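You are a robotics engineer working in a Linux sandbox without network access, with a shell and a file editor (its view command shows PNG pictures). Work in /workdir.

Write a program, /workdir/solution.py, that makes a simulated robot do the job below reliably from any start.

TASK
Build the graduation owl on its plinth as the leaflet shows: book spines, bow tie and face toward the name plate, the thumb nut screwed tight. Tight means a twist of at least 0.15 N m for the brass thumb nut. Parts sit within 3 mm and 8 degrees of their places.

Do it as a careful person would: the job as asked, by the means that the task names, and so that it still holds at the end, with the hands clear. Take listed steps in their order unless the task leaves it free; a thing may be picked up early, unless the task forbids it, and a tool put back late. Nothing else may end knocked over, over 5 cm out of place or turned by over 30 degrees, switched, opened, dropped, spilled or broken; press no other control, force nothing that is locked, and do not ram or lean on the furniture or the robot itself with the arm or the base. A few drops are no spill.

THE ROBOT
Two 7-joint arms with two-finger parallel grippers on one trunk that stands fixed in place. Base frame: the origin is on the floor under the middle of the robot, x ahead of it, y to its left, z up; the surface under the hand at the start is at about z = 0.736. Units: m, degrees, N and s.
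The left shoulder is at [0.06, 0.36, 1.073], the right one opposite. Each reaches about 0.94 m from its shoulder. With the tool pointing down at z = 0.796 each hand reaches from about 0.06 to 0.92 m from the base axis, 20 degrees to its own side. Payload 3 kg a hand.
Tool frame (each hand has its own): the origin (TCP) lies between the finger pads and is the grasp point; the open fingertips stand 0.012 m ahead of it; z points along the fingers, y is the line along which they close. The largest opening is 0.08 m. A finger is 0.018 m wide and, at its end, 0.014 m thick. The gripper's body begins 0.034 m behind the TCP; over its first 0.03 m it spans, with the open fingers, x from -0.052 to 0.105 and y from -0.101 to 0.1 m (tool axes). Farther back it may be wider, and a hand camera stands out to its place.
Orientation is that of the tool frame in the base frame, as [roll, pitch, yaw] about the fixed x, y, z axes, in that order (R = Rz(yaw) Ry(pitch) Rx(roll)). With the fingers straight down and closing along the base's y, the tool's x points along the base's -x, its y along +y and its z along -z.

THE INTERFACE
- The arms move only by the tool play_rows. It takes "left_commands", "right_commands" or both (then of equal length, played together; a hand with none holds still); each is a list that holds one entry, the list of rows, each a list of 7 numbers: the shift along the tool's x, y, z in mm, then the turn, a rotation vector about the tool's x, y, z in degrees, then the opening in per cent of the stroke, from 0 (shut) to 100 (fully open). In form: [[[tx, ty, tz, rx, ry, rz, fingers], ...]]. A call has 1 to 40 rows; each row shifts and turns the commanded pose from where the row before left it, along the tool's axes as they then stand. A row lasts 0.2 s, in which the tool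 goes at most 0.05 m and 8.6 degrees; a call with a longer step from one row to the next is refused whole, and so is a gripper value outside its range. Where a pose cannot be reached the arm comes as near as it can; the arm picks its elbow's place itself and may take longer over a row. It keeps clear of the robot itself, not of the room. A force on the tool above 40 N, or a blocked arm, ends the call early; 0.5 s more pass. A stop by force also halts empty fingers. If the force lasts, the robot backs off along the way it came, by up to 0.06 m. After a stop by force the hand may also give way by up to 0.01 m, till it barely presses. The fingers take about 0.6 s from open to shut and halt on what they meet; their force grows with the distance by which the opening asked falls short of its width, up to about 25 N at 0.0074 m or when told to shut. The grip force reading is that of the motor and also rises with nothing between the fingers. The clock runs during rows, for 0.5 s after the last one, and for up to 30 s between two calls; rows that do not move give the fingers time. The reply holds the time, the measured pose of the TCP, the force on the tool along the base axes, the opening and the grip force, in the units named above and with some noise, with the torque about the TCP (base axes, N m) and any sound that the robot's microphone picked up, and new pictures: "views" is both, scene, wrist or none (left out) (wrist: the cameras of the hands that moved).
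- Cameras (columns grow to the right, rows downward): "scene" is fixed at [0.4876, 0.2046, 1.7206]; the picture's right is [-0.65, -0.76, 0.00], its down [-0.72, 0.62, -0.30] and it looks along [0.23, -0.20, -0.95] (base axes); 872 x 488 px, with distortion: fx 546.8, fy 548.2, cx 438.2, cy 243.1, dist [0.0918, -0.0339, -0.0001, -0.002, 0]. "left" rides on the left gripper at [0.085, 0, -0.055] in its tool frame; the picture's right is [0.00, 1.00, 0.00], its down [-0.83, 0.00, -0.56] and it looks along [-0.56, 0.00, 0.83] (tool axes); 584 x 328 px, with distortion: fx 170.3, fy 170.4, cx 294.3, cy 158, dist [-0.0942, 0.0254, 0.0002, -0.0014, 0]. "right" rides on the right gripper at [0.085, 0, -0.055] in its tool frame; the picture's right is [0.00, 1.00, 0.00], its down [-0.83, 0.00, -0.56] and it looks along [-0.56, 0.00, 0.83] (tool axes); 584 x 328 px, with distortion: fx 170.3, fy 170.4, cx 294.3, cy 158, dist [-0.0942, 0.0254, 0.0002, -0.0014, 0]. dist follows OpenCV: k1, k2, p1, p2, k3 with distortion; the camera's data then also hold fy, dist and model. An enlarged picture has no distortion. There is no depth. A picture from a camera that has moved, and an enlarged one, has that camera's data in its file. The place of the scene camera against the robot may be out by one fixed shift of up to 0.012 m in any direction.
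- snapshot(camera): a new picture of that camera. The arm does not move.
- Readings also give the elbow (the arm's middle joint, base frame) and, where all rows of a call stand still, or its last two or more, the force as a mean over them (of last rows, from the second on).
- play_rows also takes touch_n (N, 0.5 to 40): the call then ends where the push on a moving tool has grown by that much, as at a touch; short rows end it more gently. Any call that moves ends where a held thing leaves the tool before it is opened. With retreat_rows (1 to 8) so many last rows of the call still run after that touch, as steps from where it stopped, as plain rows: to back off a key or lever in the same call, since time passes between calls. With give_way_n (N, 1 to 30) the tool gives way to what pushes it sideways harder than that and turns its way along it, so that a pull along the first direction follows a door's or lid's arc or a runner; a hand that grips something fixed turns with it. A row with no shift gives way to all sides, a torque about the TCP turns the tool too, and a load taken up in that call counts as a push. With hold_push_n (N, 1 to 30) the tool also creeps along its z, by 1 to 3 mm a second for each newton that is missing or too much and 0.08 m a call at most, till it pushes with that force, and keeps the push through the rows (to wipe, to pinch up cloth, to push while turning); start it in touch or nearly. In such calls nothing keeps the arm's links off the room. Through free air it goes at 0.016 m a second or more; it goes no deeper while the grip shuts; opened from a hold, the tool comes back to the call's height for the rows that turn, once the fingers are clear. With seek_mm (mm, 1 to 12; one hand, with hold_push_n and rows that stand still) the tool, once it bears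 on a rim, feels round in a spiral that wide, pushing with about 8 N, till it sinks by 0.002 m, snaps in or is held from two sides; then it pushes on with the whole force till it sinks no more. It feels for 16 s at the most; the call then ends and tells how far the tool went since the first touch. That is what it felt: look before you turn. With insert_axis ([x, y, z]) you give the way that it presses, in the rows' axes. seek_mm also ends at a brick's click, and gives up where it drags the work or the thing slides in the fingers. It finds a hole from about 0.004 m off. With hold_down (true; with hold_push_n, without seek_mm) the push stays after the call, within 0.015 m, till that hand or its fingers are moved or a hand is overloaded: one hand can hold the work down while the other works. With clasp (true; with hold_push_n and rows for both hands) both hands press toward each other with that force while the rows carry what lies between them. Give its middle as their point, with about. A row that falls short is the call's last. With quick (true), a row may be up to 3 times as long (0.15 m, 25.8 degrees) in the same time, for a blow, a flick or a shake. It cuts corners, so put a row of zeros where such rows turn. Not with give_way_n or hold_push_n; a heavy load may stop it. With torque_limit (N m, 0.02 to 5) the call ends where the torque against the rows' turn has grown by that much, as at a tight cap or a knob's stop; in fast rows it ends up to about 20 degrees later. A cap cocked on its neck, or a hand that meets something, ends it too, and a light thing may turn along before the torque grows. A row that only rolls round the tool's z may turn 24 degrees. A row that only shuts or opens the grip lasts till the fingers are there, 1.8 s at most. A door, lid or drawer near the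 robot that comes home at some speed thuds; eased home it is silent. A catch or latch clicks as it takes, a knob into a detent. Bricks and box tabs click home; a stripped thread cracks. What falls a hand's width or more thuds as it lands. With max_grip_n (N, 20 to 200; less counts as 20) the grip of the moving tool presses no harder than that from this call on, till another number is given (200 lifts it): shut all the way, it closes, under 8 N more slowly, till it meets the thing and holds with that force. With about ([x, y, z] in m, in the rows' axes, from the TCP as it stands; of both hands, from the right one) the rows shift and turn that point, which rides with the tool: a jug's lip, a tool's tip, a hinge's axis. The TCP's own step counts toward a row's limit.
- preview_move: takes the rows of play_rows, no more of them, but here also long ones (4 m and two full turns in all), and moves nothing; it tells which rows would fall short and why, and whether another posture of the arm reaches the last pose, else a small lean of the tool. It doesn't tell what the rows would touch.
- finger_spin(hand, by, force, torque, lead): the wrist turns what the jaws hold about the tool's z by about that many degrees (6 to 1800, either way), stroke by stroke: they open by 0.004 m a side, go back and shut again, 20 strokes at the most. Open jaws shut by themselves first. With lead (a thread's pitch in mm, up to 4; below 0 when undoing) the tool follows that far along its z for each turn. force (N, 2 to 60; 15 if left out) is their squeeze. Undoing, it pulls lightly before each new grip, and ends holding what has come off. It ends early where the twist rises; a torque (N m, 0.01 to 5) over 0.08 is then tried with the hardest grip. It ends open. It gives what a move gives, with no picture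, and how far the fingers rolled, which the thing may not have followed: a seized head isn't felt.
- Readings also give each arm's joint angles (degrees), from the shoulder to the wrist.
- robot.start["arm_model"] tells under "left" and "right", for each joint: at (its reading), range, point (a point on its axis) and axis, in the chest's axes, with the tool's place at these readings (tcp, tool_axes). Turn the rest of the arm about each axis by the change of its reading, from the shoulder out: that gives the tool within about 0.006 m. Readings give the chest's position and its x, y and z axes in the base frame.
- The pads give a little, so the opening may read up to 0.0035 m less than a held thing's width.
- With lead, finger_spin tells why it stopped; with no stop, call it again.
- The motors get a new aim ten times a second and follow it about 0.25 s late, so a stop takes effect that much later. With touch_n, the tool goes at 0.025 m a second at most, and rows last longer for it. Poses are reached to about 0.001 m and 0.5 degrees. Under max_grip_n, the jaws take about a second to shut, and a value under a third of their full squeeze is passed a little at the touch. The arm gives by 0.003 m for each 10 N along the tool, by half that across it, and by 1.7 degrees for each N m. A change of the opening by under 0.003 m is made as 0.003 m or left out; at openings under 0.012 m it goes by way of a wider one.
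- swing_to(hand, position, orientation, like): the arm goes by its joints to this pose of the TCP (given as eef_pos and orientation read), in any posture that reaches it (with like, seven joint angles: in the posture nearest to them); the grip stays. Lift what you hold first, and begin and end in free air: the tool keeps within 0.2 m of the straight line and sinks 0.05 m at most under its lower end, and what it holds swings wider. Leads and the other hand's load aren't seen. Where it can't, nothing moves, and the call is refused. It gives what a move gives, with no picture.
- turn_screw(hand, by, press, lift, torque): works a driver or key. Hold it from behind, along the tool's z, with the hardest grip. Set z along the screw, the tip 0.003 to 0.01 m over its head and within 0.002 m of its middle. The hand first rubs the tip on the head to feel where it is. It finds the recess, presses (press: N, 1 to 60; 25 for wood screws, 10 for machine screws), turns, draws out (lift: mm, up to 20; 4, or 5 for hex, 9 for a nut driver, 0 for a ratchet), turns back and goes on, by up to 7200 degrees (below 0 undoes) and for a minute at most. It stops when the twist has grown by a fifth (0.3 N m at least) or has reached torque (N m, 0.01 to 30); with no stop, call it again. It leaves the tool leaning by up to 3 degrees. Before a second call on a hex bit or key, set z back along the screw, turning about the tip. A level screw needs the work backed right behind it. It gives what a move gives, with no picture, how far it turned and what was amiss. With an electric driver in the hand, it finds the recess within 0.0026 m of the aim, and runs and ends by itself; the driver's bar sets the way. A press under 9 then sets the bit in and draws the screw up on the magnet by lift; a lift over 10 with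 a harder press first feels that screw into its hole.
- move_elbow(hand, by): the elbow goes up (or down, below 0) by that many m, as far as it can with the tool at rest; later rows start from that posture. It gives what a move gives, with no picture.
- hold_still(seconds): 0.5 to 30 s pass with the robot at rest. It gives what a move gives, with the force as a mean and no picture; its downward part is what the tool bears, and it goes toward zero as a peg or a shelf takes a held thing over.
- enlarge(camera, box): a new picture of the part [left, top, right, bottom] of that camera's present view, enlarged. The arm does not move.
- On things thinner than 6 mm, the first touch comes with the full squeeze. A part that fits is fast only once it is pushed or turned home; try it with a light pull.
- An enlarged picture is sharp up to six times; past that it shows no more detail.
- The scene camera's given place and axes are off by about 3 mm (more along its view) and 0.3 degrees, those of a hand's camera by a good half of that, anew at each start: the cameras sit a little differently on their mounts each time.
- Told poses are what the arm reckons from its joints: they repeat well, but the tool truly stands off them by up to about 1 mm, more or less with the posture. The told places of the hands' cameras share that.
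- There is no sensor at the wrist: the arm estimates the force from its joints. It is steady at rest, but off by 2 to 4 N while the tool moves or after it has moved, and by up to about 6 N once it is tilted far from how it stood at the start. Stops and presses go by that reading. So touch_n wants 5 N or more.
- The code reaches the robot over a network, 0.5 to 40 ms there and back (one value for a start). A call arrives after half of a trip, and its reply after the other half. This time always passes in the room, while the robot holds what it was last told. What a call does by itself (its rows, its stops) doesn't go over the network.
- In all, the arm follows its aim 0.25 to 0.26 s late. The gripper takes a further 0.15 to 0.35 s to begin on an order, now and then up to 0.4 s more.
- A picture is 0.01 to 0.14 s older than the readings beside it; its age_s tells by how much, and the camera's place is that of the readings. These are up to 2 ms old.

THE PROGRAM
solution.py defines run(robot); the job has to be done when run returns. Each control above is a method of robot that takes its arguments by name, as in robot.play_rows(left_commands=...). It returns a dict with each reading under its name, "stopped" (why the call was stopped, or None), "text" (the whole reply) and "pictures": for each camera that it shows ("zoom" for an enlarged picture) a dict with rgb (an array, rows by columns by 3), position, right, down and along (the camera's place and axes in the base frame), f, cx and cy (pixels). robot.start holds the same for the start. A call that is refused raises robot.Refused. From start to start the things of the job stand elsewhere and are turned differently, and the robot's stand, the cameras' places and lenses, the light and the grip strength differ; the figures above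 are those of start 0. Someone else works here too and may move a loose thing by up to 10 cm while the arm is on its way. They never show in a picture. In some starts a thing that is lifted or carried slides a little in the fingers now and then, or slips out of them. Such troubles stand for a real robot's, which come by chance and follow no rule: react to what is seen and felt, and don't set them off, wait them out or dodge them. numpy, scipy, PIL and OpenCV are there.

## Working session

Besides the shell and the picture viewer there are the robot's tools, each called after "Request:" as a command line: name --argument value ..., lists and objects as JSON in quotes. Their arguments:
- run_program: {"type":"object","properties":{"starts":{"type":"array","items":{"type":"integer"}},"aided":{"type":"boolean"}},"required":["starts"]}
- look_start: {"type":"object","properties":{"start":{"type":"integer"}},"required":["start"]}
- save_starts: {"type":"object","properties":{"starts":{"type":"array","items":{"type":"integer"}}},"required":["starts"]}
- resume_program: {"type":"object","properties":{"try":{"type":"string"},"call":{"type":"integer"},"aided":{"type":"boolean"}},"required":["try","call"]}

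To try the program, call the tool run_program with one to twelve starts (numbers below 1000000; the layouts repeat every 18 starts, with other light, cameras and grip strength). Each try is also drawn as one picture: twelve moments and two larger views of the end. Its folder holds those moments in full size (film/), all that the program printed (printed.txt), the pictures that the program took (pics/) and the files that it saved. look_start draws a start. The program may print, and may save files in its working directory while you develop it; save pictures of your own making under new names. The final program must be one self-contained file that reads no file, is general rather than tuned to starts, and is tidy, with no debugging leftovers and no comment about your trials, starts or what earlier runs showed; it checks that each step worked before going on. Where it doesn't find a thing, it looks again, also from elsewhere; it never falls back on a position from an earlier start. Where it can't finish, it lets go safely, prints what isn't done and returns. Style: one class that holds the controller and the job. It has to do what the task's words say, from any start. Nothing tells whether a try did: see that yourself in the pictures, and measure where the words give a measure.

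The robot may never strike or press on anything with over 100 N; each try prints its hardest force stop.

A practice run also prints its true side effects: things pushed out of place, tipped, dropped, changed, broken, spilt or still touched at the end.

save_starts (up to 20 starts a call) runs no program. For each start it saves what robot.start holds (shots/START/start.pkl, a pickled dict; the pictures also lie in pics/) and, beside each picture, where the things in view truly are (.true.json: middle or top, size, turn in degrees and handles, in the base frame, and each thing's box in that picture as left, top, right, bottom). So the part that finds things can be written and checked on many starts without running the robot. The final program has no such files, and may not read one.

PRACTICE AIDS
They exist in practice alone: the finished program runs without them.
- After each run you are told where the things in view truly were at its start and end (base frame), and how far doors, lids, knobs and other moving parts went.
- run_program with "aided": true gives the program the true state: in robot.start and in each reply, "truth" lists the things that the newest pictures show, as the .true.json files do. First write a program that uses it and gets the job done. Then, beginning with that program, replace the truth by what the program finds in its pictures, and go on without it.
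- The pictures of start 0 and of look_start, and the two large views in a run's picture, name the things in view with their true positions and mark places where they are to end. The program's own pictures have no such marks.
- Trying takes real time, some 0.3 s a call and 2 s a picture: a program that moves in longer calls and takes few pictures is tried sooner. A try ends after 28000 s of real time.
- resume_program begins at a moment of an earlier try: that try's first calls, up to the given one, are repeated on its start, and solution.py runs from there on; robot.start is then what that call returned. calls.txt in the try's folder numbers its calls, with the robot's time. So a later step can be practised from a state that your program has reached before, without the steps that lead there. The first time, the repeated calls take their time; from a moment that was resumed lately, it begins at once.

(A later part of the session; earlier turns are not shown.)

View /workdir/tmp/m0.jpg

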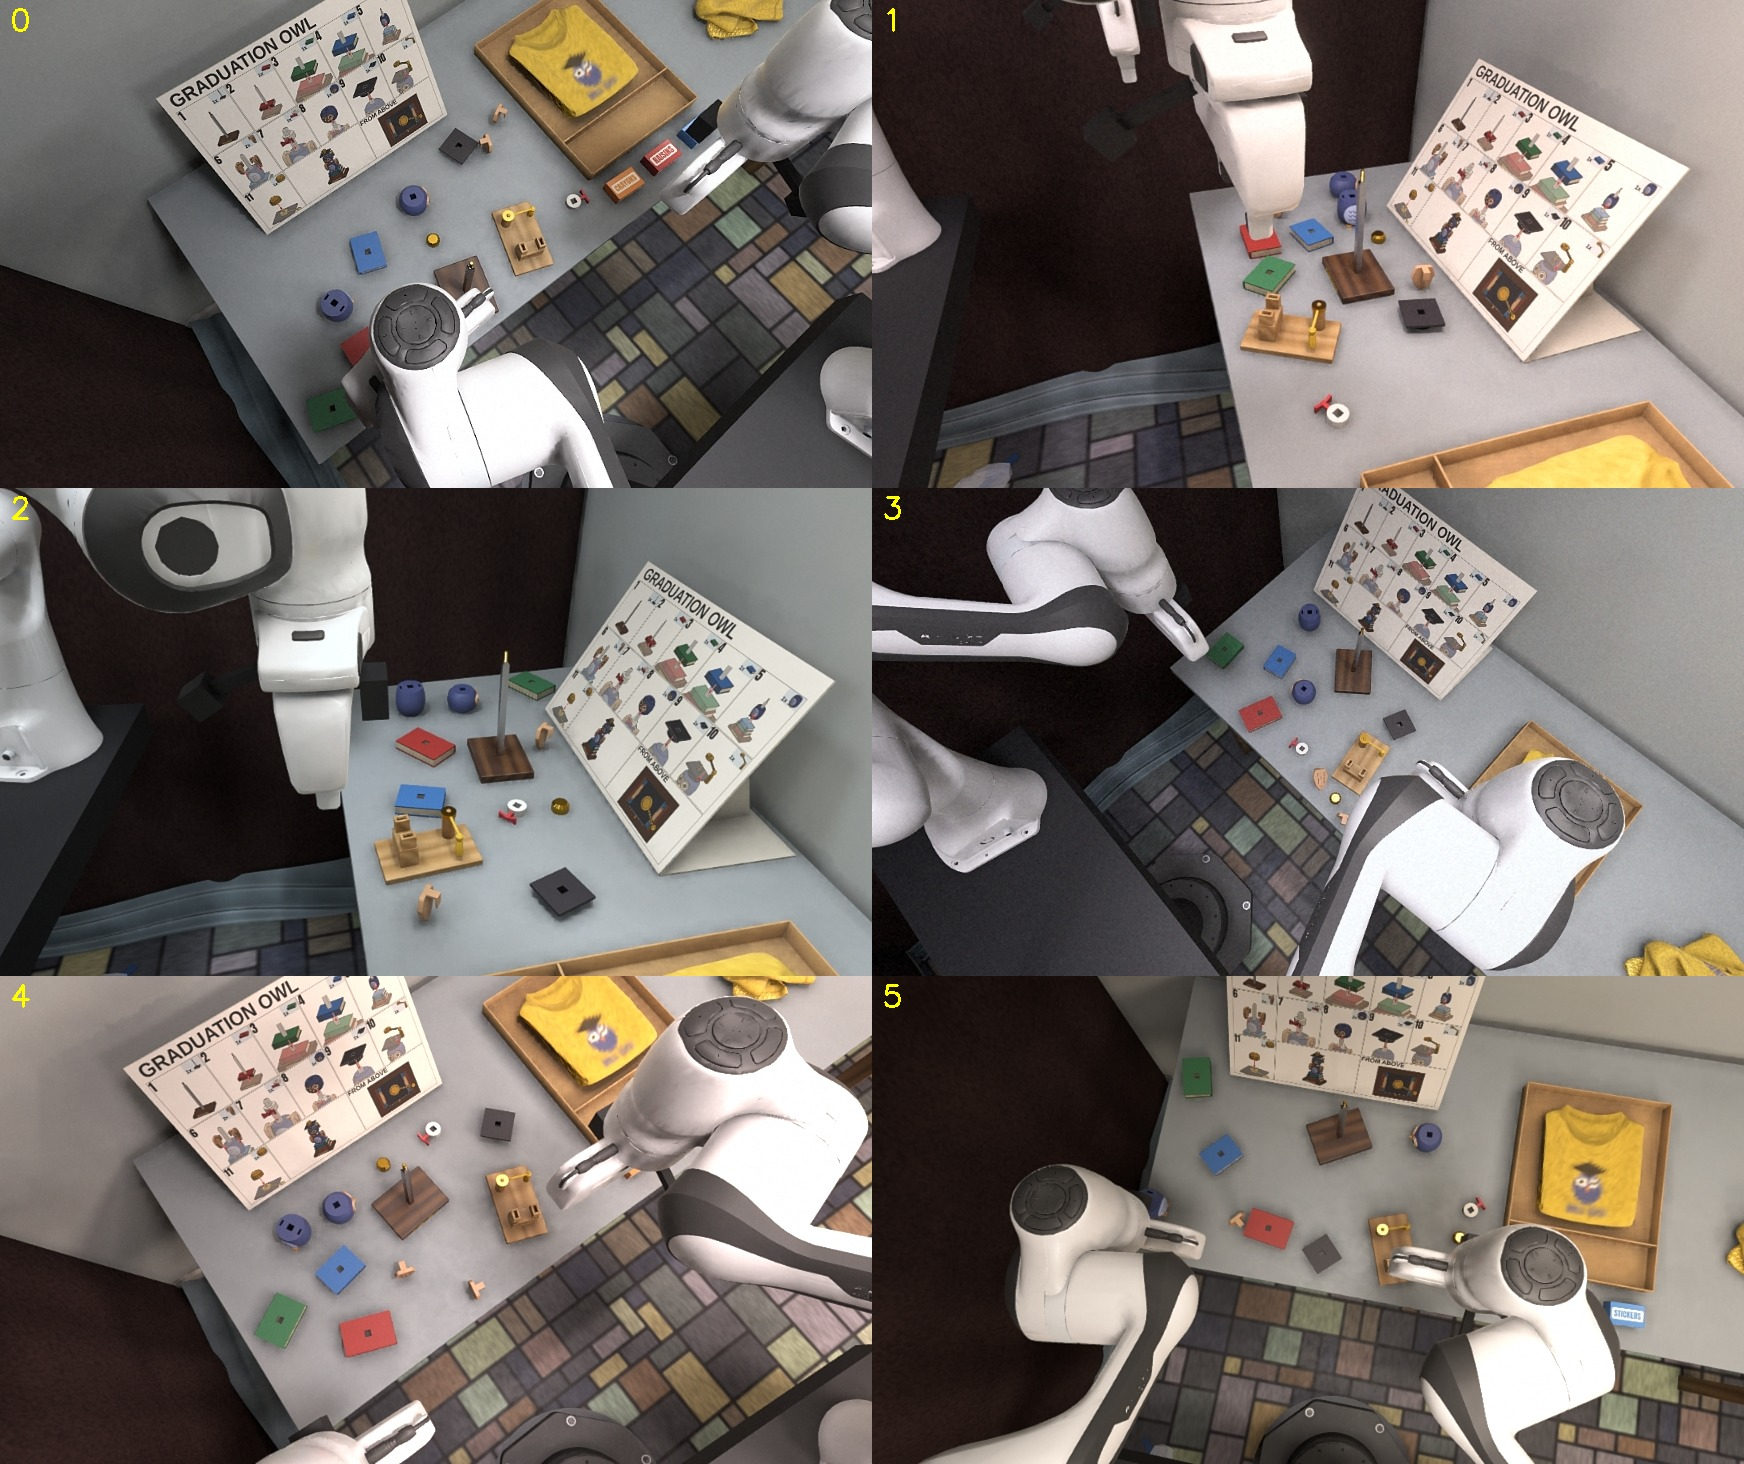

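View /workdir/tmp/m1.jpg

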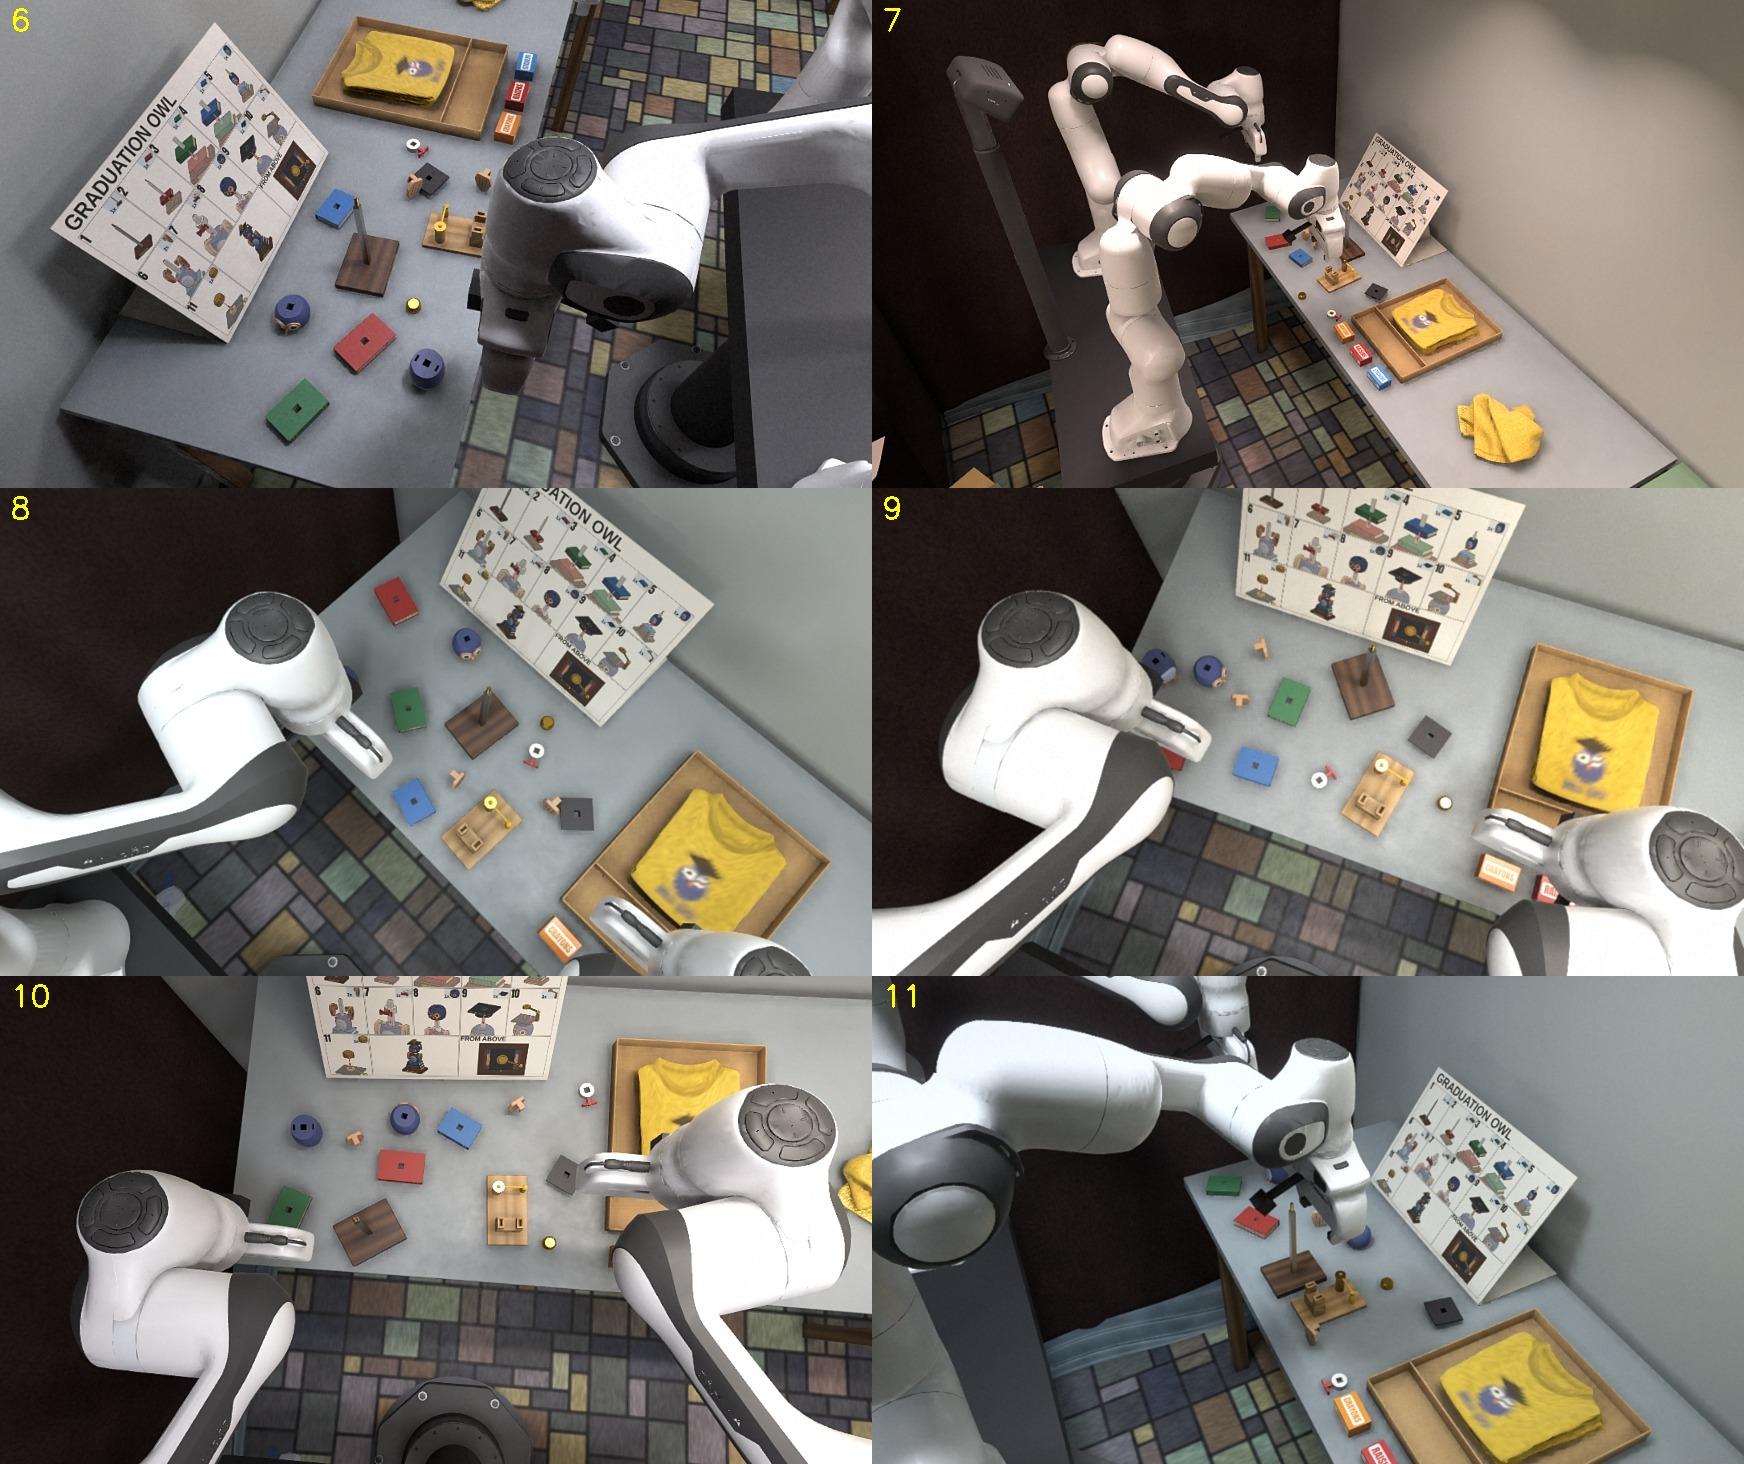

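View /workdir/tmp/m2.jpg

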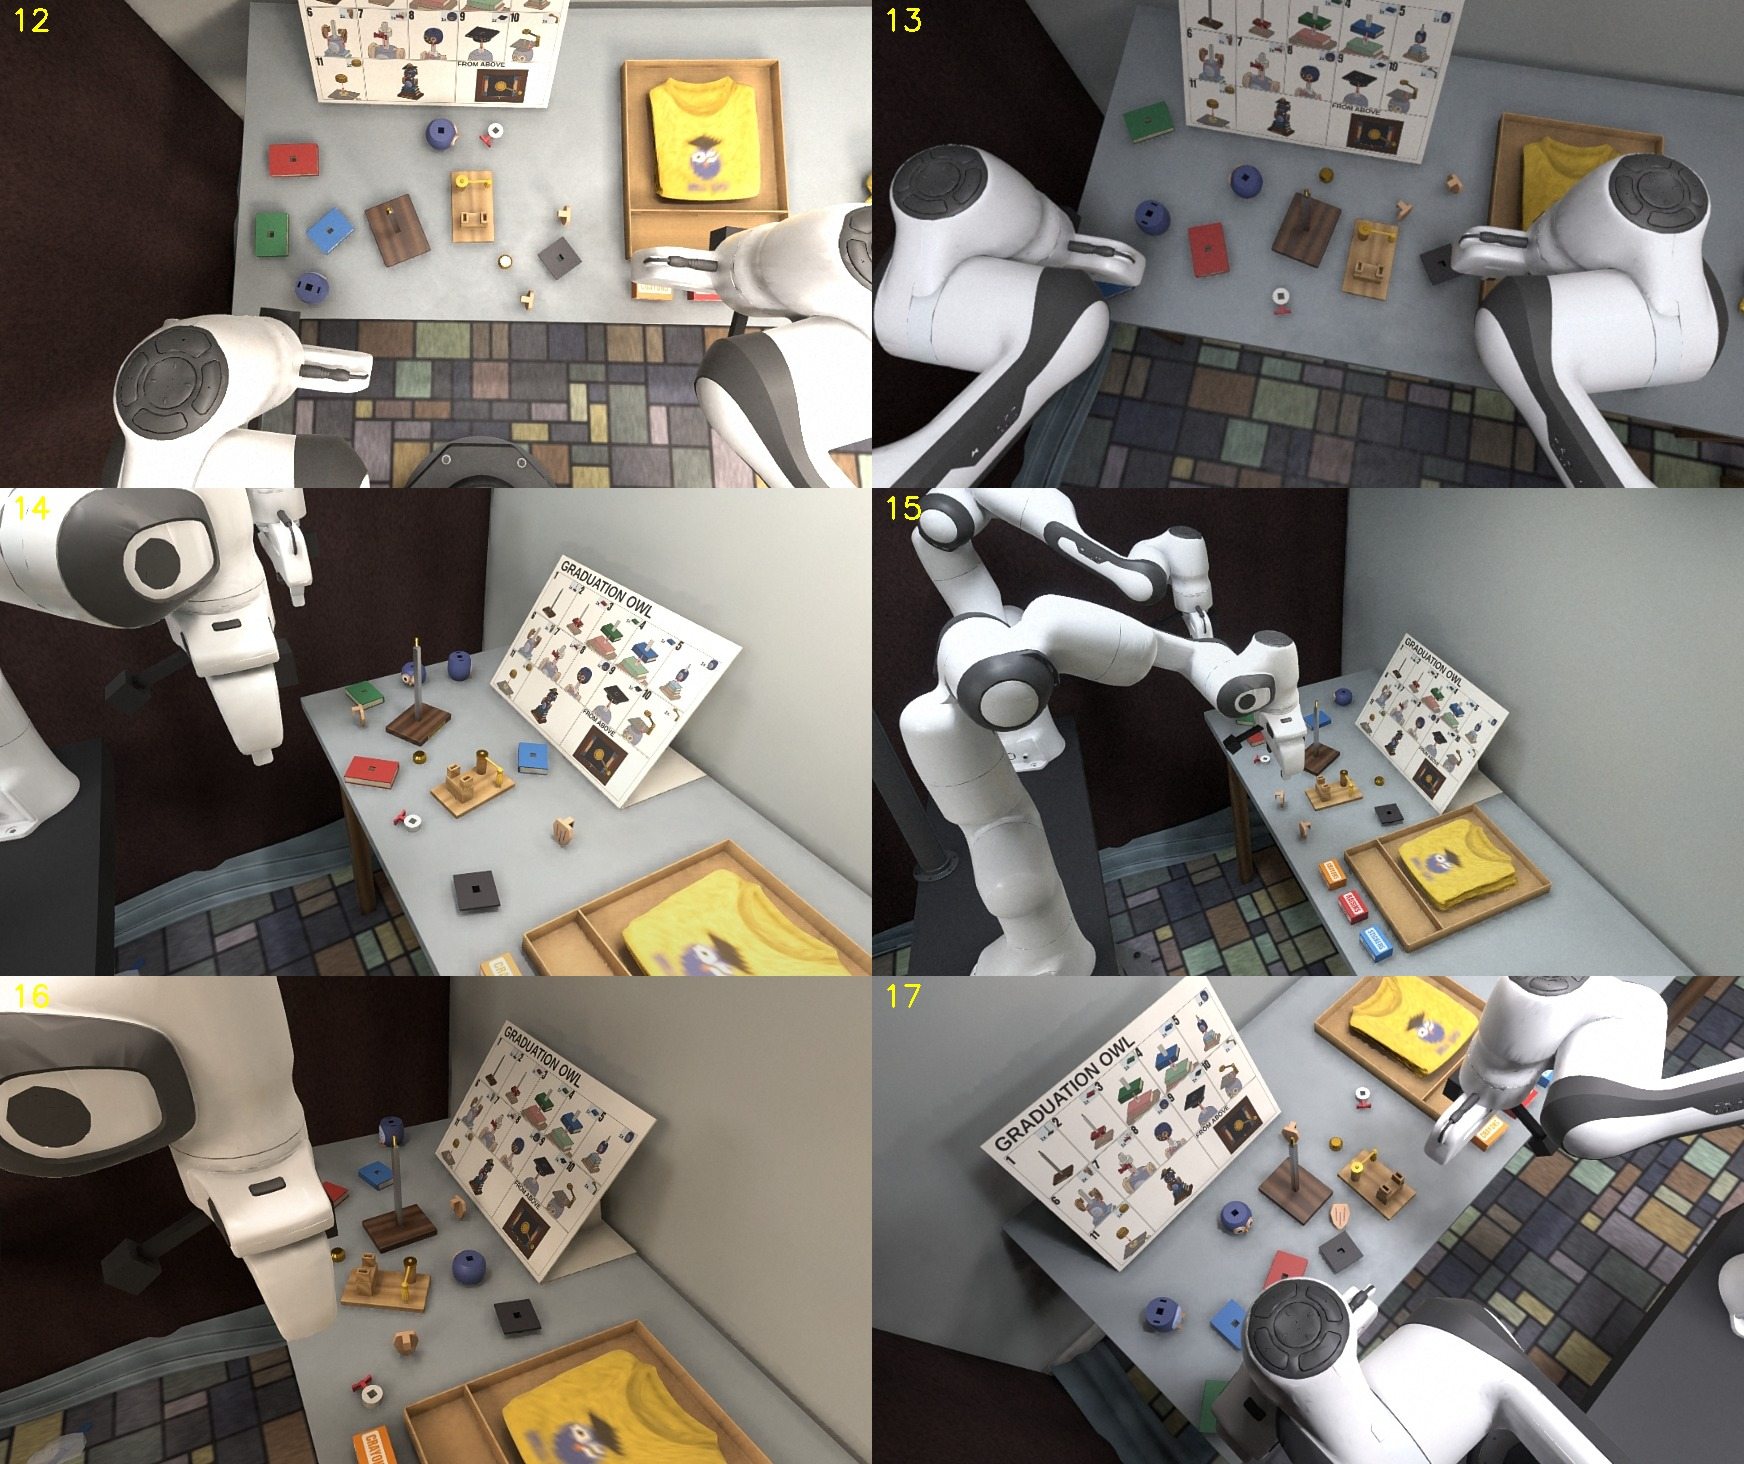

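```bash
cd /workdir; cat > tmp/tr.py <<'E'
import json,pickle
def truth(i):
    T={}
    for c in ('scene','left','right'):
        for t in json.load(open(f'/workdir/shots/{i}/pics/000_{c}.true.json'))['things']:
            T[(t['name'],tuple(t['centre']))]=t
    return list(T.values())
if __name__=='__main__':
  names=sorted({t['name'] for i in range(18) for t in truth(i)})
  for n in names:
    if 'box' in n: continue
    print(n)
    for i in range(18):
        for t in truth(i):
            if t['name']==n: print('  ',i,t['centre'],t['size'] if i==0 else '',t['yaw'],t['tilt'],t['foot_top_z'][0], [k for k in t if k not in('name','centre','size','yaw','tilt','foot_top_z','box')] or '')
E
python3 tmp/tr.py
```

```text
blue wooden book
   0 [0.787, 0.116, 0.744] [0.068, 0.052, 0.016] 156.0 0 0.736 
   1 [0.732, 0.128, 0.745]  101.0 0 0.737 
   2 [0.64, 0.146, 0.749]  166.0 0 0.741 
   3 [0.688, 0.213, 0.75]  -164.0 0 0.742 
   4 [0.722, 0.203, 0.747]  -75.0 0 0.739 
   5 [0.743, 0.407, 0.744]  140.0 0 0.736 
   6 [0.885, 0.016, 0.751]  75.0 0 0.743 
   7 [0.623, 0.112, 0.747]  -72.0 0 0.739 
   8 [0.589, 0.114, 0.753]  71.0 0 0.745 
   9 [0.582, 0.283, 0.739]  -82.0 0 0.731 
   10 [0.796, 0.079, 0.748]  -115.0 0 0.74 
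   11 [0.901, 0.217, 0.755]  -174.0 0 0.747 
   12 [0.683, 0.412, 0.747]  141.0 0 0.739 
   13 [0.622, 0.387, 0.743]  32.0 0 0.735 
   14 [0.866, 0.067, 0.756]  -123.0 0 0.748 
   15 [0.818, 0.184, 0.756]  12.0 0 0.748 
   16 [0.821, 0.137, 0.754]  -79.0 0 0.746 
   17 [0.659, 0.29, 0.757]  -178.0 0 0.749 
bow tie collar
   0 [0.608, -0.247, 0.742] [0.028, 0.042, 0.012] -14.0 0 0.736 
   1 [0.629, -0.238, 0.743]  -156.0 0 0.737 
   2 [0.772, 0.11, 0.747]  -43.0 0 0.741 
   3 [0.577, 0.027, 0.748]  -171.0 0 0.742 
   4 [0.86, -0.059, 0.745]  -166.0 0 0.739 
   5 [0.744, -0.093, 0.742]  45.0 0 0.736 
   6 [0.781, -0.166, 0.749]  -115.0 0 0.743 
   7 [0.621, -0.177, 0.745]  37.0 0 0.739 
   8 [0.799, 0.008, 0.751]  -72.0 0 0.745 
   9 [0.616, 0.169, 0.737]  61.0 0 0.731 
   10 [0.885, -0.155, 0.746]  -72.0 0 0.74 
   11 [0.594, -0.341, 0.753]  -97.0 0 0.747 
   12 [0.9, 0.148, 0.745]  -128.0 0 0.739 
   13 [0.623, 0.105, 0.741]  -75.0 0 0.735 
   14 [0.601, 0.023, 0.754]  -147.0 0 0.748 
   15 [0.616, 0.074, 0.754]  -124.0 0 0.748 
   16 [0.603, -0.309, 0.752]  -171.0 0 0.746 
   17 [0.799, -0.188, 0.755]  -132.0 0 0.749 
brass thumb nut
   0 [0.727, 0.01, 0.743] [0.025, 0.025, 0.015] -4.0 0 0.736 
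   1 [0.841, 0.082, 0.744]  -54.0 0 0.737 
   2 [0.841, 0.114, 0.748]  67.0 0 0.741 
   3 [0.555, -0.111, 0.75]  -78.0 0 0.742 
   4 [0.851, 0.045, 0.746]  151.0 0 0.739 
   5 [0.682, -0.076, 0.743]  174.0 0 0.736 
   6 [0.698, 0.176, 0.75]  75.0 0 0.743 
   7 [0.562, -0.06, 0.747]  -22.0 0 0.739 
   8 [0.862, 0.03, 0.753]  44.0 0 0.745 
   9 [0.669, -0.037, 0.738]  -47.0 0 0.731 
   10 [0.598, -0.104, 0.748]  78.0 0 0.74 
   11 [0.796, -0.189, 0.754]  130.0 0 0.747 
   12 [0.67, 0.098, 0.747]  -90.0 0 0.739 
   13 [0.854, 0.067, 0.743]  101.0 0 0.735 
   14 [0.681, 0.16, 0.756]  -173.0 0 0.748 
   15 [0.873, -0.118, 0.755]  107.0 0 0.748 
   16 [0.664, -0.04, 0.754]  41.0 0 0.746 
   17 [0.769, -0.077, 0.756]  99.0 0 0.749 
folded yellow t-shirt
   10 [0.856, -0.331, 0.775]  -88.0 0 0.762 
   13 [0.871, -0.349, 0.77]  -90.0 0 0.758 
gift tray
   8 [0.804, -0.324, 0.76]  -93.0 0 0.745 
   11 [0.813, -0.51, 0.762]  -92.0 0 0.747 
   12 [0.897, -0.226, 0.754]  -83.0 0 0.739 
   17 [0.804, -0.379, 0.764]  -89.0 0 0.749 
gold tassel
   0 [0.654, -0.133, 0.772] [0.063, 0.021, 0.032] -113.0 0 0.756 
   1 [0.652, -0.115, 0.773]  -122.0 0 0.757 
   2 [0.675, 0.045, 0.777]  -80.0 0 0.761 
   3 [0.688, -0.087, 0.778]  -78.0 0 0.762 
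   4 [0.698, -0.13, 0.775]  -106.0 0 0.759 
   5 [0.667, 0.054, 0.772]  -69.0 0 0.756 
   6 [0.685, 0.018, 0.779]  -89.0 0 0.763 
   7 [0.739, -0.023, 0.775]  -79.0 0 0.759 
   8 [0.668, -0.012, 0.781]  -97.0 0 0.765 
   9 [0.669, 0.067, 0.767]  -96.0 0 0.751 
   10 [0.686, -0.021, 0.776]  -85.0 0 0.76 
   11 [0.704, -0.182, 0.783]  -91.0 0 0.767 
   12 [0.797, 0.172, 0.775]  -81.0 0 0.759 
   13 [0.753, -0.033, 0.771]  -93.0 0 0.755 
   14 [0.766, 0.053, 0.784]  -79.0 0 0.768 
   15 [0.778, -0.122, 0.784]  -91.0 0 0.768 
   16 [0.73, -0.175, 0.782]  -127.0 0 0.766 
   17 [0.694, -0.069, 0.785]  -92.0 0 0.769 
green wooden book
   0 [0.613, 0.331, 0.744] [0.076, 0.054, 0.016] 68.0 0 0.736 
   1 [0.63, 0.041, 0.745]  -137.0 0 0.737 
   2 [0.883, 0.474, 0.749]  125.0 0 0.741 
   3 [0.612, 0.324, 0.75]  8.0 0 0.742 
   4 [0.7, 0.327, 0.747]  124.0 0 0.739 
   5 [0.886, 0.49, 0.744]  16.0 0 0.736 
   6 [0.821, 0.383, 0.751]  -118.0 0 0.743 
   7 [0.617, 0.383, 0.747]  69.0 0 0.739 
   8 [0.709, 0.239, 0.753]  -125.0 0 0.745 
   9 [0.713, 0.283, 0.739]  -176.0 0 0.731 
   10 [0.611, 0.376, 0.748]  163.0 0 0.74 
   11 [0.622, 0.241, 0.755]  -30.0 0 0.747 
   12 [0.662, 0.513, 0.747]  -171.0 0 0.739 
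   13 [0.901, 0.39, 0.743]  120.0 0 0.735 
   14 [0.656, 0.395, 0.756]  99.0 0 0.748 
   15 [0.639, 0.282, 0.756]  -122.0 0 0.748 
   16 [0.669, 0.242, 0.754]  -164.0 0 0.746 
   17 [0.584, 0.395, 0.757]  129.0 0 0.749 
mortarboard
   0 [0.838, -0.152, 0.744] [0.056, 0.056, 0.016] -77.0 0 0.736 
   1 [0.811, -0.124, 0.745]  -105.0 0 0.737 
   2 [0.797, -0.052, 0.749]  114.0 0 0.741 
   3 [0.777, -0.092, 0.75]  -20.0 0 0.742 
   4 [0.807, -0.171, 0.747]  -42.0 0 0.739 
   5 [0.595, 0.173, 0.744]  -135.0 0 0.736 
   6 [0.736, -0.089, 0.751]  -117.0 0 0.743 
   7 [0.787, -0.137, 0.747]  35.0 0 0.739 
   8 [0.764, -0.113, 0.753]  -49.0 0 0.745 
   9 [0.763, 0.032, 0.739]  169.0 0 0.731 
   10 [0.726, -0.125, 0.748]  -115.0 0 0.74 
   11 [0.849, -0.302, 0.755]  167.0 0 0.747 
   12 [0.689, 0.004, 0.747]  -47.0 0 0.739 
   13 [0.726, -0.147, 0.743]  30.0 0 0.735 
   14 [0.635, -0.141, 0.756]  -107.0 0 0.748 
   15 [0.838, -0.24, 0.756]  -97.0 0 0.748 
   16 [0.844, -0.305, 0.754]  -19.0 0 0.746 
   17 [0.616, 0.077, 0.757]  167.0 0 0.749 
owl body
   0 [0.742, 0.219, 0.762] [0.055, 0.055, 0.052] 13.0 0 0.736 
   1 [0.822, 0.158, 0.763]  -12.0 0 0.737 
   2 [0.645, 0.415, 0.767]  -173.0 0 0.741 
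   3 [0.813, 0.243, 0.768]  137.0 0 0.742 
   4 [0.818, 0.236, 0.765]  -149.0 0 0.739 
   5 [0.618, 0.509, 0.762]  -3.0 0 0.736 
   6 [0.647, 0.285, 0.769]  -15.0 0 0.743 
   7 [0.807, 0.403, 0.765]  -129.0 0 0.739 
   8 [0.666, 0.359, 0.771]  -101.0 0 0.745 
   9 [0.666, 0.517, 0.757]  -21.0 0 0.731 
   10 [0.758, 0.359, 0.766]  98.0 0 0.74 
   11 [0.749, 0.214, 0.773]  -100.0 0 0.747 
   12 [0.578, 0.423, 0.765]  81.0 0 0.739 
   13 [0.723, 0.338, 0.761]  166.0 0 0.735 
   14 [0.878, 0.385, 0.774]  76.0 0 0.748 
   15 [0.752, 0.274, 0.774]  25.0 0 0.748 
   16 [0.907, 0.248, 0.772]  -100.0 0 0.746 
   17 [0.752, 0.36, 0.775]  -58.0 0 0.749 
owl head
   0 [0.806, -0.014, 0.756] [0.056, 0.062, 0.04] -18.0 0 0.736 
   1 [0.847, 0.25, 0.757]  83.0 0 0.737 
   2 [0.743, 0.417, 0.761]  99.0 0 0.741 
   3 [0.672, 0.116, 0.762]  -174.0 0 0.742 
   4 [0.817, 0.15, 0.759]  2.0 0 0.739 
   5 [0.859, 0.024, 0.756]  -175.0 0 0.736 
   6 [0.884, 0.242, 0.763]  180.0 0 0.743 
   7 [0.789, 0.256, 0.759]  43.0 0 0.739 
   8 [0.878, 0.241, 0.765]  -25.0 0 0.745 
   9 [0.697, 0.432, 0.751]  -3.0 0 0.731 
   10 [0.803, 0.181, 0.76]  76.0 0 0.74 
   11 [0.805, -0.054, 0.767]  -124.0 0 0.747 
   12 [0.883, 0.238, 0.759]  5.0 0 0.739 
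   13 [0.816, 0.202, 0.755]  154.0 0 0.735 
   14 [0.775, 0.407, 0.768]  -38.0 0 0.748 
   15 [0.93, 0.254, 0.768]  -130.0 0 0.748 
   16 [0.834, -0.185, 0.766]  163.0 0 0.746 
   17 [0.79, 0.159, 0.769]  -97.0 0 0.749 
owl plinth
   0 [0.615, 0.029, 0.834] [0.11, 0.085, 0.197] -21.0 0 0.736 
   1 [0.763, -0.004, 0.835]  -94.0 0 0.737 
   2 [0.776, 0.243, 0.839]  93.0 0 0.741 
   3 [0.798, 0.076, 0.841]  -137.0 0 0.742 
   4 [0.764, 0.04, 0.837]  -80.0 0 0.739 
   5 [0.829, 0.19, 0.834]  121.0 0 0.736 
   6 [0.796, 0.116, 0.841]  -89.0 0 0.743 
   7 [0.787, 0.098, 0.837]  -81.0 0 0.739 
   8 [0.779, 0.119, 0.844]  -11.0 0 0.745 
   9 [0.8, 0.178, 0.829]  -136.0 0 0.731 
   10 [0.585, 0.225, 0.838]  124.0 0 0.74 
   11 [0.643, -0.081, 0.845]  179.0 0 0.747 
   12 [0.7, 0.295, 0.837]  -151.0 0 0.739 
   13 [0.751, 0.084, 0.834]  -13.0 0 0.735 
   14 [0.722, 0.257, 0.847]  31.0 0 0.748 
   15 [0.753, 0.027, 0.846]  -147.0 0 0.748 
   16 [0.786, -0.029, 0.845]  178.0 0 0.746 
   17 [0.757, 0.045, 0.847]  3.0 0 0.749 
owl wing
   0 [0.828, -0.253, 0.759] [0.021, 0.036, 0.047] 24.0 0 0.736 
   0 [0.802, -0.186, 0.759] [0.021, 0.036, 0.047] -113.0 0 0.736 
   1 [0.845, -0.069, 0.76]  77.0 0 0.737 
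   1 [0.688, 0.209, 0.76]  39.0 0 0.737 
   2 [0.634, -0.069, 0.764]  151.0 0 0.741 
   2 [0.856, 0.266, 0.764]  139.0 0 0.741 
   3 [0.558, -0.056, 0.75]  -78.0 67 0.725 
   3 [0.533, -0.157, 0.766]  30.0 0 0.742 
   4 [0.572, 0.023, 0.762]  84.0 0 0.739 
   4 [0.664, 0.111, 0.762]  168.0 0 0.739 
   5 [0.561, -0.127, 0.759]  67.0 0 0.736 
   5 [0.618, 0.339, 0.759]  51.0 0 0.736 
   6 [0.762, -0.054, 0.765]  144.0 21 0.737 
   6 [0.63, -0.102, 0.766]  70.0 0 0.743 
   7 [0.678, 0.195, 0.762]  84.0 0 0.739 
   7 [0.689, 0.147, 0.762]  -49.0 0 0.739 
   8 [0.668, 0.085, 0.769]  -88.0 0 0.745 
   8 [0.746, -0.073, 0.769]  175.0 0 0.745 
   9 [0.669, 0.356, 0.754]  24.0 0 0.731 
   9 [0.774, 0.37, 0.754]  -49.0 0 0.731 
   10 [0.841, -0.025, 0.763]  39.0 0 0.74 
   10 [0.748, 0.266, 0.763]  31.0 0 0.74 
   11 [0.603, -0.245, 0.77]  -171.0 0 0.747 
   11 [0.759, 0.031, 0.77]  -106.0 0 0.747 
   12 [0.607, 0.057, 0.762]  -92.0 0 0.739 
   12 [0.762, 0.01, 0.762]  -85.0 0 0.739 
   13 [0.861, -0.146, 0.759]  -51.0 0 0.735 
   13 [0.804, -0.069, 0.759]  -129.0 0 0.735 
   14 [0.805, -0.113, 0.772]  -170.0 0 0.748 
   14 [0.613, 0.304, 0.772]  -7.0 0 0.748 
   15 [0.601, -0.109, 0.771]  -25.0 0 0.748 
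   15 [0.625, -0.23, 0.771]  -178.0 0 0.748 
   16 [0.89, -0.052, 0.77]  3.0 0 0.746 
   16 [0.672, -0.282, 0.77]  70.0 0 0.746 
   17 [0.664, 0.027, 0.755]  133.0 67 0.736 
   17 [0.839, -0.031, 0.772]  112.0 0 0.749 
red wooden book
   0 [0.643, 0.234, 0.744] [0.084, 0.056, 0.016] -7.0 0 0.736 
   1 [0.643, 0.145, 0.745]  -93.0 0 0.737 
   2 [0.66, 0.286, 0.749]  133.0 0 0.741 
   3 [0.566, 0.146, 0.75]  162.0 0 0.742 
   4 [0.605, 0.215, 0.747]  -107.0 0 0.739 
   5 [0.621, 0.284, 0.744]  83.0 0 0.736 
   6 [0.756, 0.258, 0.751]  59.0 0 0.743 
   7 [0.583, 0.225, 0.747]  -3.0 0 0.739 
   8 [0.859, 0.408, 0.753]  -110.0 0 0.745 
   9 [0.554, 0.433, 0.739]  12.0 0 0.731 
   10 [0.712, 0.18, 0.748]  -90.0 0 0.74 
   11 [0.638, 0.092, 0.755]  120.0 0 0.747 
   12 [0.802, 0.497, 0.747]  100.0 0 0.739 
   13 [0.689, 0.24, 0.743]  -160.0 0 0.735 
   14 [0.588, 0.158, 0.756]  143.0 0 0.748 
   15 [0.645, 0.177, 0.756]  -172.0 0 0.748 
   16 [0.697, 0.115, 0.754]  -149.0 0 0.746 
   17 [0.656, 0.177, 0.757]  115.0 0 0.749 
wing stand
   0 [0.622, -0.118, 0.765] [0.075, 0.13, 0.058] -113.0 0 0.736 
   1 [0.622, -0.096, 0.766]  -122.0 0 0.737 
   2 [0.64, 0.04, 0.77]  -80.0 0 0.741 
   3 [0.654, -0.093, 0.771]  -78.0 0 0.742 
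   4 [0.665, -0.119, 0.768]  -106.0 0 0.739 
   5 [0.634, 0.042, 0.765]  -69.0 0 0.736 
   6 [0.65, 0.019, 0.772]  -89.0 0 0.743 
   7 [0.704, -0.029, 0.768]  -79.0 0 0.739 
   9 [0.635, 0.072, 0.76]  -96.0 0 0.731 
   10 [0.651, -0.023, 0.769]  -85.0 0 0.74 
   11 [0.669, -0.18, 0.776]  -91.0 0 0.747 
   13 [0.718, -0.03, 0.764]  -93.0 0 0.735 
   14 [0.731, 0.047, 0.777]  -79.0 0 0.748 
   15 [0.743, -0.121, 0.777]  -91.0 0 0.748 
   16 [0.703, -0.153, 0.775]  -127.0 0 0.746 
   17 [0.659, -0.067, 0.778]  -92.0 0 0.749 
```

```bash
cd /workdir; cat > solution.py <<'E'
import numpy as np, os, sys, time
def run(robot):
    print(os.getcwd(), os.listdir('.'), sys.version, os.cpu_count(), os.path.exists('/workdir/tmp/tr.py'))
    print([k for k in robot.start], dir(robot))
    print(robot.start['truth'])
    r=robot.enlarge(camera='scene',box=[530,60,850,400])
    print(r['text']); print({k:(v if k!='rgb' else v.shape) for k,v in r['pictures']['zoom'].items()}); print(list(r))
    for b in ([590,100,735,200],[680,140,830,270],[540,160,685,280],[600,220,760,370]):
        r=robot.enlarge(camera='scene',box=b)
        print({k:(v if k!='rgb' else v.shape) for k,v in r['pictures']['zoom'].items()})
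    for b in ([360,300,505,400],[380,380,480,450],[450,150,590,310],[380,180,500,280],[480,290,610,440]):
        r=robot.enlarge(camera='scene',box=b)
    r=robot.hold_still(seconds=30)
    print(r['text'])
    r=robot.enlarge(camera='left',box=[200,100,300,200])
    print({k:(v if k!='rgb' else v.shape) for k,v in r['pictures']['zoom'].items()})
    r=robot.enlarge(camera='left',box=[0,0,584,328])
    print({k:(v if k!='rgb' else v.shape) for k,v in r['pictures']['zoom'].items()})
    r=robot.enlarge(camera='left',box=[150,50,442,214])
    print({k:(v if k!='rgb' else v.shape) for k,v in r['pictures']['zoom'].items()})
    r=robot.enlarge(camera='left',box=[150,50,200,250])
    print({k:(v if k!='rgb' else v.shape) for k,v in r['pictures']['zoom'].items()})
    print(r['text'])
E
```

```text
(no output)
```

Request:
run_program --starts '[2]' --aided true

```text
start 2: the program ran to its end; ended at 31 s after 15 calls; force stops 0; side effects: none; picture: runs/002_start2/film.png
truly, at the start (base frame, m): owl plinth middle [0.776, 0.243, 0.839], turned 93.0 degrees; red wooden book middle [0.66, 0.286, 0.749], turned 133.0 degrees; green wooden book middle [0.883, 0.474, 0.749], turned 125.0 degrees; blue wooden book middle [0.64, 0.146, 0.749], turned 166.0 degrees; owl body middle [0.645, 0.415, 0.767], turned -173.0 degrees; owl wing middle [0.634, -0.069, 0.764], turned 151.0 degrees; owl wing middle [0.856, 0.266, 0.764], turned 139.0 degrees; bow tie collar middle [0.772, 0.11, 0.747], turned -43.0 degrees; owl head middle [0.743, 0.417, 0.761], turned 99.0 degrees; mortarboard middle [0.797, -0.052, 0.749], turned 114.0 degrees; gold tassel middle [0.675, 0.045, 0.777], turned -80.0 degrees; brass thumb nut middle [0.841, 0.114, 0.748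], turned 67.0 degrees; crayon box middle [0.63, -0.215, 0.754], turned -87.0 degrees; wing stand middle [0.64, 0.04, 0.77], turned -80.0 degrees; raisin box middle [0.641, -0.309, 0.754], turned -84.0 degrees; sticker box middle [0.651, -0.404, 0.754], turned -81.0 degrees
truly, at the end (base frame, m): owl plinth middle [0.776, 0.243, 0.839], turned 93.0 degrees; red wooden book middle [0.66, 0.286, 0.749], turned 133.0 degrees; green wooden book middle [0.883, 0.474, 0.749], turned 125.0 degrees; blue wooden book middle [0.64, 0.146, 0.749], turned 166.0 degrees; owl body middle [0.645, 0.415, 0.767], turned -173.0 degrees; owl wing middle [0.634, -0.069, 0.764], turned 151.0 degrees; owl wing middle [0.856, 0.266, 0.764], turned 139.0 degrees; bow tie collar middle [0.772, 0.11, 0.747], turned -43.0 degrees; owl head middle [0.743, 0.417, 0.761], turned 99.0 degrees; mortarboard middle [0.797, -0.052, 0.749], turned 114.0 degrees; gold tassel middle [0.675, 0.045, 0.777], turned -80.0 degrees; brass thumb nut middle [0.841, 0.114, 0.748], turned 67.0 degrees; crayon box middle [0.63, -0.215, 0.754], turned -87.0 degrees; wing stand middle [0.64, 0.04, 0.77], turned -80.0 degrees; raisin box middle [0.641, -0.309, 0.754], turned -84.0 degrees; sticker box middle [0.651, -0.404, 0.754], turned -81.0 degrees
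'along': array([ 0.0934,  0.8379, -0.5377]), 'f': 2419.2, 'cx': -745.4, 'cy': 386.1, 'age_s': 0.123, 'rgb': (487, 872, 3)}
{'position': array([ 0.5821, -0.5845,  1.3487]), 'right': array([ 0.9938, -0.1108,  0.    ]), 'down': array([-0.0596, -0.5344, -0.8431]), 'along': array([ 0.0934,  0.8379, -0.5377]), 'f': 2596.5, 'cx': -269.8, 'cy': 337.1, 'age_s': 0.1, 'rgb': (487, 872, 3)}
{'position': array([ 0.5821, -0.5845,  1.3487]), 'right': array([ 0.9938, -0.1108,  0.    ]), 'down': array([-0.0596, -0.5344, -0.8431]), 'along': array([ 0.0934,  0.8379, -0.5377]), 'f': 2087.0, 'cx': -346.4, 'cy': 75.2, 'age_s': 0.11, 'rgb': (487, 872, 3)}
t: 30.7
left_eef_pos: [0.4776, 0.3348, 0.99]
left_orientation: [180.0, 0.0, -180.0]
left_ft_force: [0.0, -0.1, 0.1]
left_mean force: [-0.03, -0.09, 0.06]
left_wrist_torque: [0.0, 0.01, 0.01]
left_opening: 0.08
left_gripper_force: 0.1
left_joint angles: [-0.2, -15.7, 3.7, 148.9, 1.4, 46.8, 2.5]
left_elbow: [0.054, 0.3549, 1.399]
right_eef_pos: [0.5422, -0.1269, 1.0237]
right_orientation: [180.0, 0.0, -180.0]
right_ft_force: [0.2, 0.1, 0.1]
right_mean force: [0.11, 0.01, 0.02]
right_wrist_torque: [-0.01, 0.03, 0.01]
right_opening: 0.08
right_gripper_force: 0.1
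right_joint angles: [21.6, 0.9, 4.2, 124.8, -0.1, 54.3, 25.9]
right_elbow: [0.139, -0.3219, 1.388]
chest position: [-0.0, -0.0, 1.0731]
chest axes: [[1.0, 0.0, 0.0], [0.0, 1.0, 0.0], [0.0, 0.0, 1.0]]
{'position': array([0.3914, 0.3349, 1.0445]), 'right': array([5.e-04, 1.e+00, 8.e-04]), 'down': array([ 0.8259, -0.0009,  0.5638]), 'along': array([ 5.638e-01,  3.000e-04, -8.259e-01]), 'f': 538.3, 'cx': 437.3, 'cy': 190.2, 'age_s': 0.106, 'rgb': (327, 584, 3)}
{'position': array([0.3914, 0.3349, 1.0445]), 'right': array([5.e-04, 1.e+00, 8.e-04]), 'down': array([ 0.8259, -0.0009,  0.5638]), 'along': array([ 5.638e-01,  3.000e-04, -8.259e-01]), 'f': 157.8, 'cx': 291.9, 'cy': 157.1, 'age_s': 0.126, 'rgb': (327, 584, 3)}
{'position': array([0.3914, 0.3349, 1.0445]), 'right': array([5.e-04, 1.e+00, 8.e-04]), 'down': array([ 0.8259, -0.0009,  0.5638]), 'along': array([ 5.638e-01,  3.000e-04, -8.259e-01]), 'f': 312.9, 'cx': 286.8, 'cy': 216.6, 'age_s': 0.126, 'rgb': (327, 584, 3)}
{'position': array([0.3914, 0.3349, 1.0445]), 'right': array([5.e-04, 1.e+00, 8.e-04]), 'down': array([ 0.8259, -0.0009,  0.5638]), 'along': array([ 5.638e-01,  3.000e-04, -8.259e-01]), 'f': 257.7, 'cx': 483.3, 'cy': 177.1, 'age_s': 0.113, 'rgb': (327, 584, 3)}
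1.51 times; it has an f, cx and cy of its own
```

```bash
cd /workdir; ls -R runs | head -50; head -c 1500 runs/002_start2/printed.txt; cat runs/002_start2/calls.txt; cat > tmp/mont.py <<'E'
import sys,cv2,numpy as np,os
def mont(fs,out,cols=2,scale=1):
    ims=[]
    for f in fs:
        im=cv2.imread(f) if isinstance(f,str) else f.copy()
        if scale!=1: im=cv2.resize(im,None,fx=scale,fy=scale,interpolation=cv2.INTER_AREA if scale<1 else cv2.INTER_CUBIC)
        if isinstance(f,str): cv2.putText(im,os.path.basename(f)[:-4],(4,14),0,.5,(0,255,255),1)
        ims.append(im)
    h=max(i.shape[0] for i in ims);w=max(i.shape[1] for i in ims)
    rows=(len(ims)+cols-1)//cols
    o=np.zeros((rows*h,cols*w,3),np.uint8)
    for k,im in enumerate(ims): o[k//cols*h:k//cols*h+im.shape[0],k%cols*w:k%cols*w+im.shape[1]]=im
    cv2.imwrite(out,o,[1,92] if out.endswith('jpg') else [])
if __name__=='__main__': mont(sys.argv[4:],sys.argv[1],int(sys.argv[2]),float(sys.argv[3]))
E
F=($(ls runs/002_start2/pics/*zoom*.png)); python3 tmp/mont.py tmp/a.jpg 2 1 ${F[@]:1:4};python3 tmp/mont.py tmp/b.jpg 2 1 ${F[@]:5:5}
```

```text
runs:
002_start2

runs/002_start2:
calls.txt
film
film.png
pics
printed.txt
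solution.py

runs/002_start2/film:
00_0s.png
01_0s.png
02_0s.png
03_31s.png
04_31s.png
05_31s.png
06_31s.png
07_31s.png
08_31s.png
09_31s.png
10_31s.png
11_31s.png

runs/002_start2/pics:
000_left.json
000_left.png
000_right.json
000_right.png
000_scene.json
000_scene.png
001_zoom.json
001_zoom.png
002_zoom.json
002_zoom.png
003_zoom.json
003_zoom.png
004_zoom.json
004_zoom.png
005_zoom.json
005_zoom.png
006_zoom.json
006_zoom.png
007_zoom.json
007_zoom.png
008_zoom.json
008_zoom.png
009_zoom.json
009_zoom.png
/workdir/runs/002_start2 ['.link', 'solution.py', 'printed.txt', 'pics'] 3.13.15 (main, Aug  5 2026, 12:25:43) [GCC 15.3.0] 2 True
['stopped', 'text', 't', 'left_eef_pos', 'left_orientation', 'left_ft_force', 'left_wrist_torque', 'left_opening', 'left_gripper_force', 'left_joint angles', 'left_elbow', 'right_eef_pos', 'right_orientation', 'right_ft_force', 'right_wrist_torque', 'right_opening', 'right_gripper_force', 'right_joint angles', 'right_elbow', 'chest position', 'chest axes', 'truth', 'pictures', 'arm_model'] ['Refused', '__class__', '__copy__', '__deepcopy__', '__delattr__', '__dict__', '__dir__', '__doc__', '__eq__', '__firstlineno__', '__format__', '__ge__', '__getattr__', '__getattribute__', '__getstate__', '__gt__', '__hash__', '__init__', '__init_subclass__', '__le__', '__lt__', '__module__', '__ne__', '__new__', '__reduce__', '__reduce_ex__', '__repr__', '__setattr__', '__sizeof__', '__static_attributes__', '__str__', '__subclasshook__', '__weakref__', '_answer', '_n', 'start']
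[{'name': 'owl plinth', 'centre': [0.776, 0.243, 0.839], 'size': [0.11, 0.085, 0.197], 'yaw': 93.0, 'tilt': 0, 'foot_top_z': [0.741, 0.937]}, {'name': 'red wooden book', 'centre': [0.66, 0.286, 0.749], 'size': [0.084, 0.056, 0.016], 'yaw': 133.0, 'tilt': 0, 'foot_top_z': [0.741, 0.757]}, {'name': 'green wooden book', 'centre': [0.883, 0.474, 0.749], 'size': [0.076, 0.054, 0.016], 'yaw': 125.0, 'tilt': 0, 'foot_top_z': [0.741, 0.757]}, {'name': 'blue wooden book', 'centre': [0.64, 0.146,1 0.0 s enlarge
2 0.0 s enlarge
3 0.1 s enlarge
4 0.1 s enlarge
5 0.1 s enlarge
6 0.1 s enlarge
7 0.1 s enlarge
8 0.1 s enlarge
9 0.1 s enlarge
10 0.2 s enlarge
11 30.7 s hold_still
12 30.7 s enlarge
13 30.7 s enlarge
14 30.7 s enlarge
15 30.7 s enlarge
```

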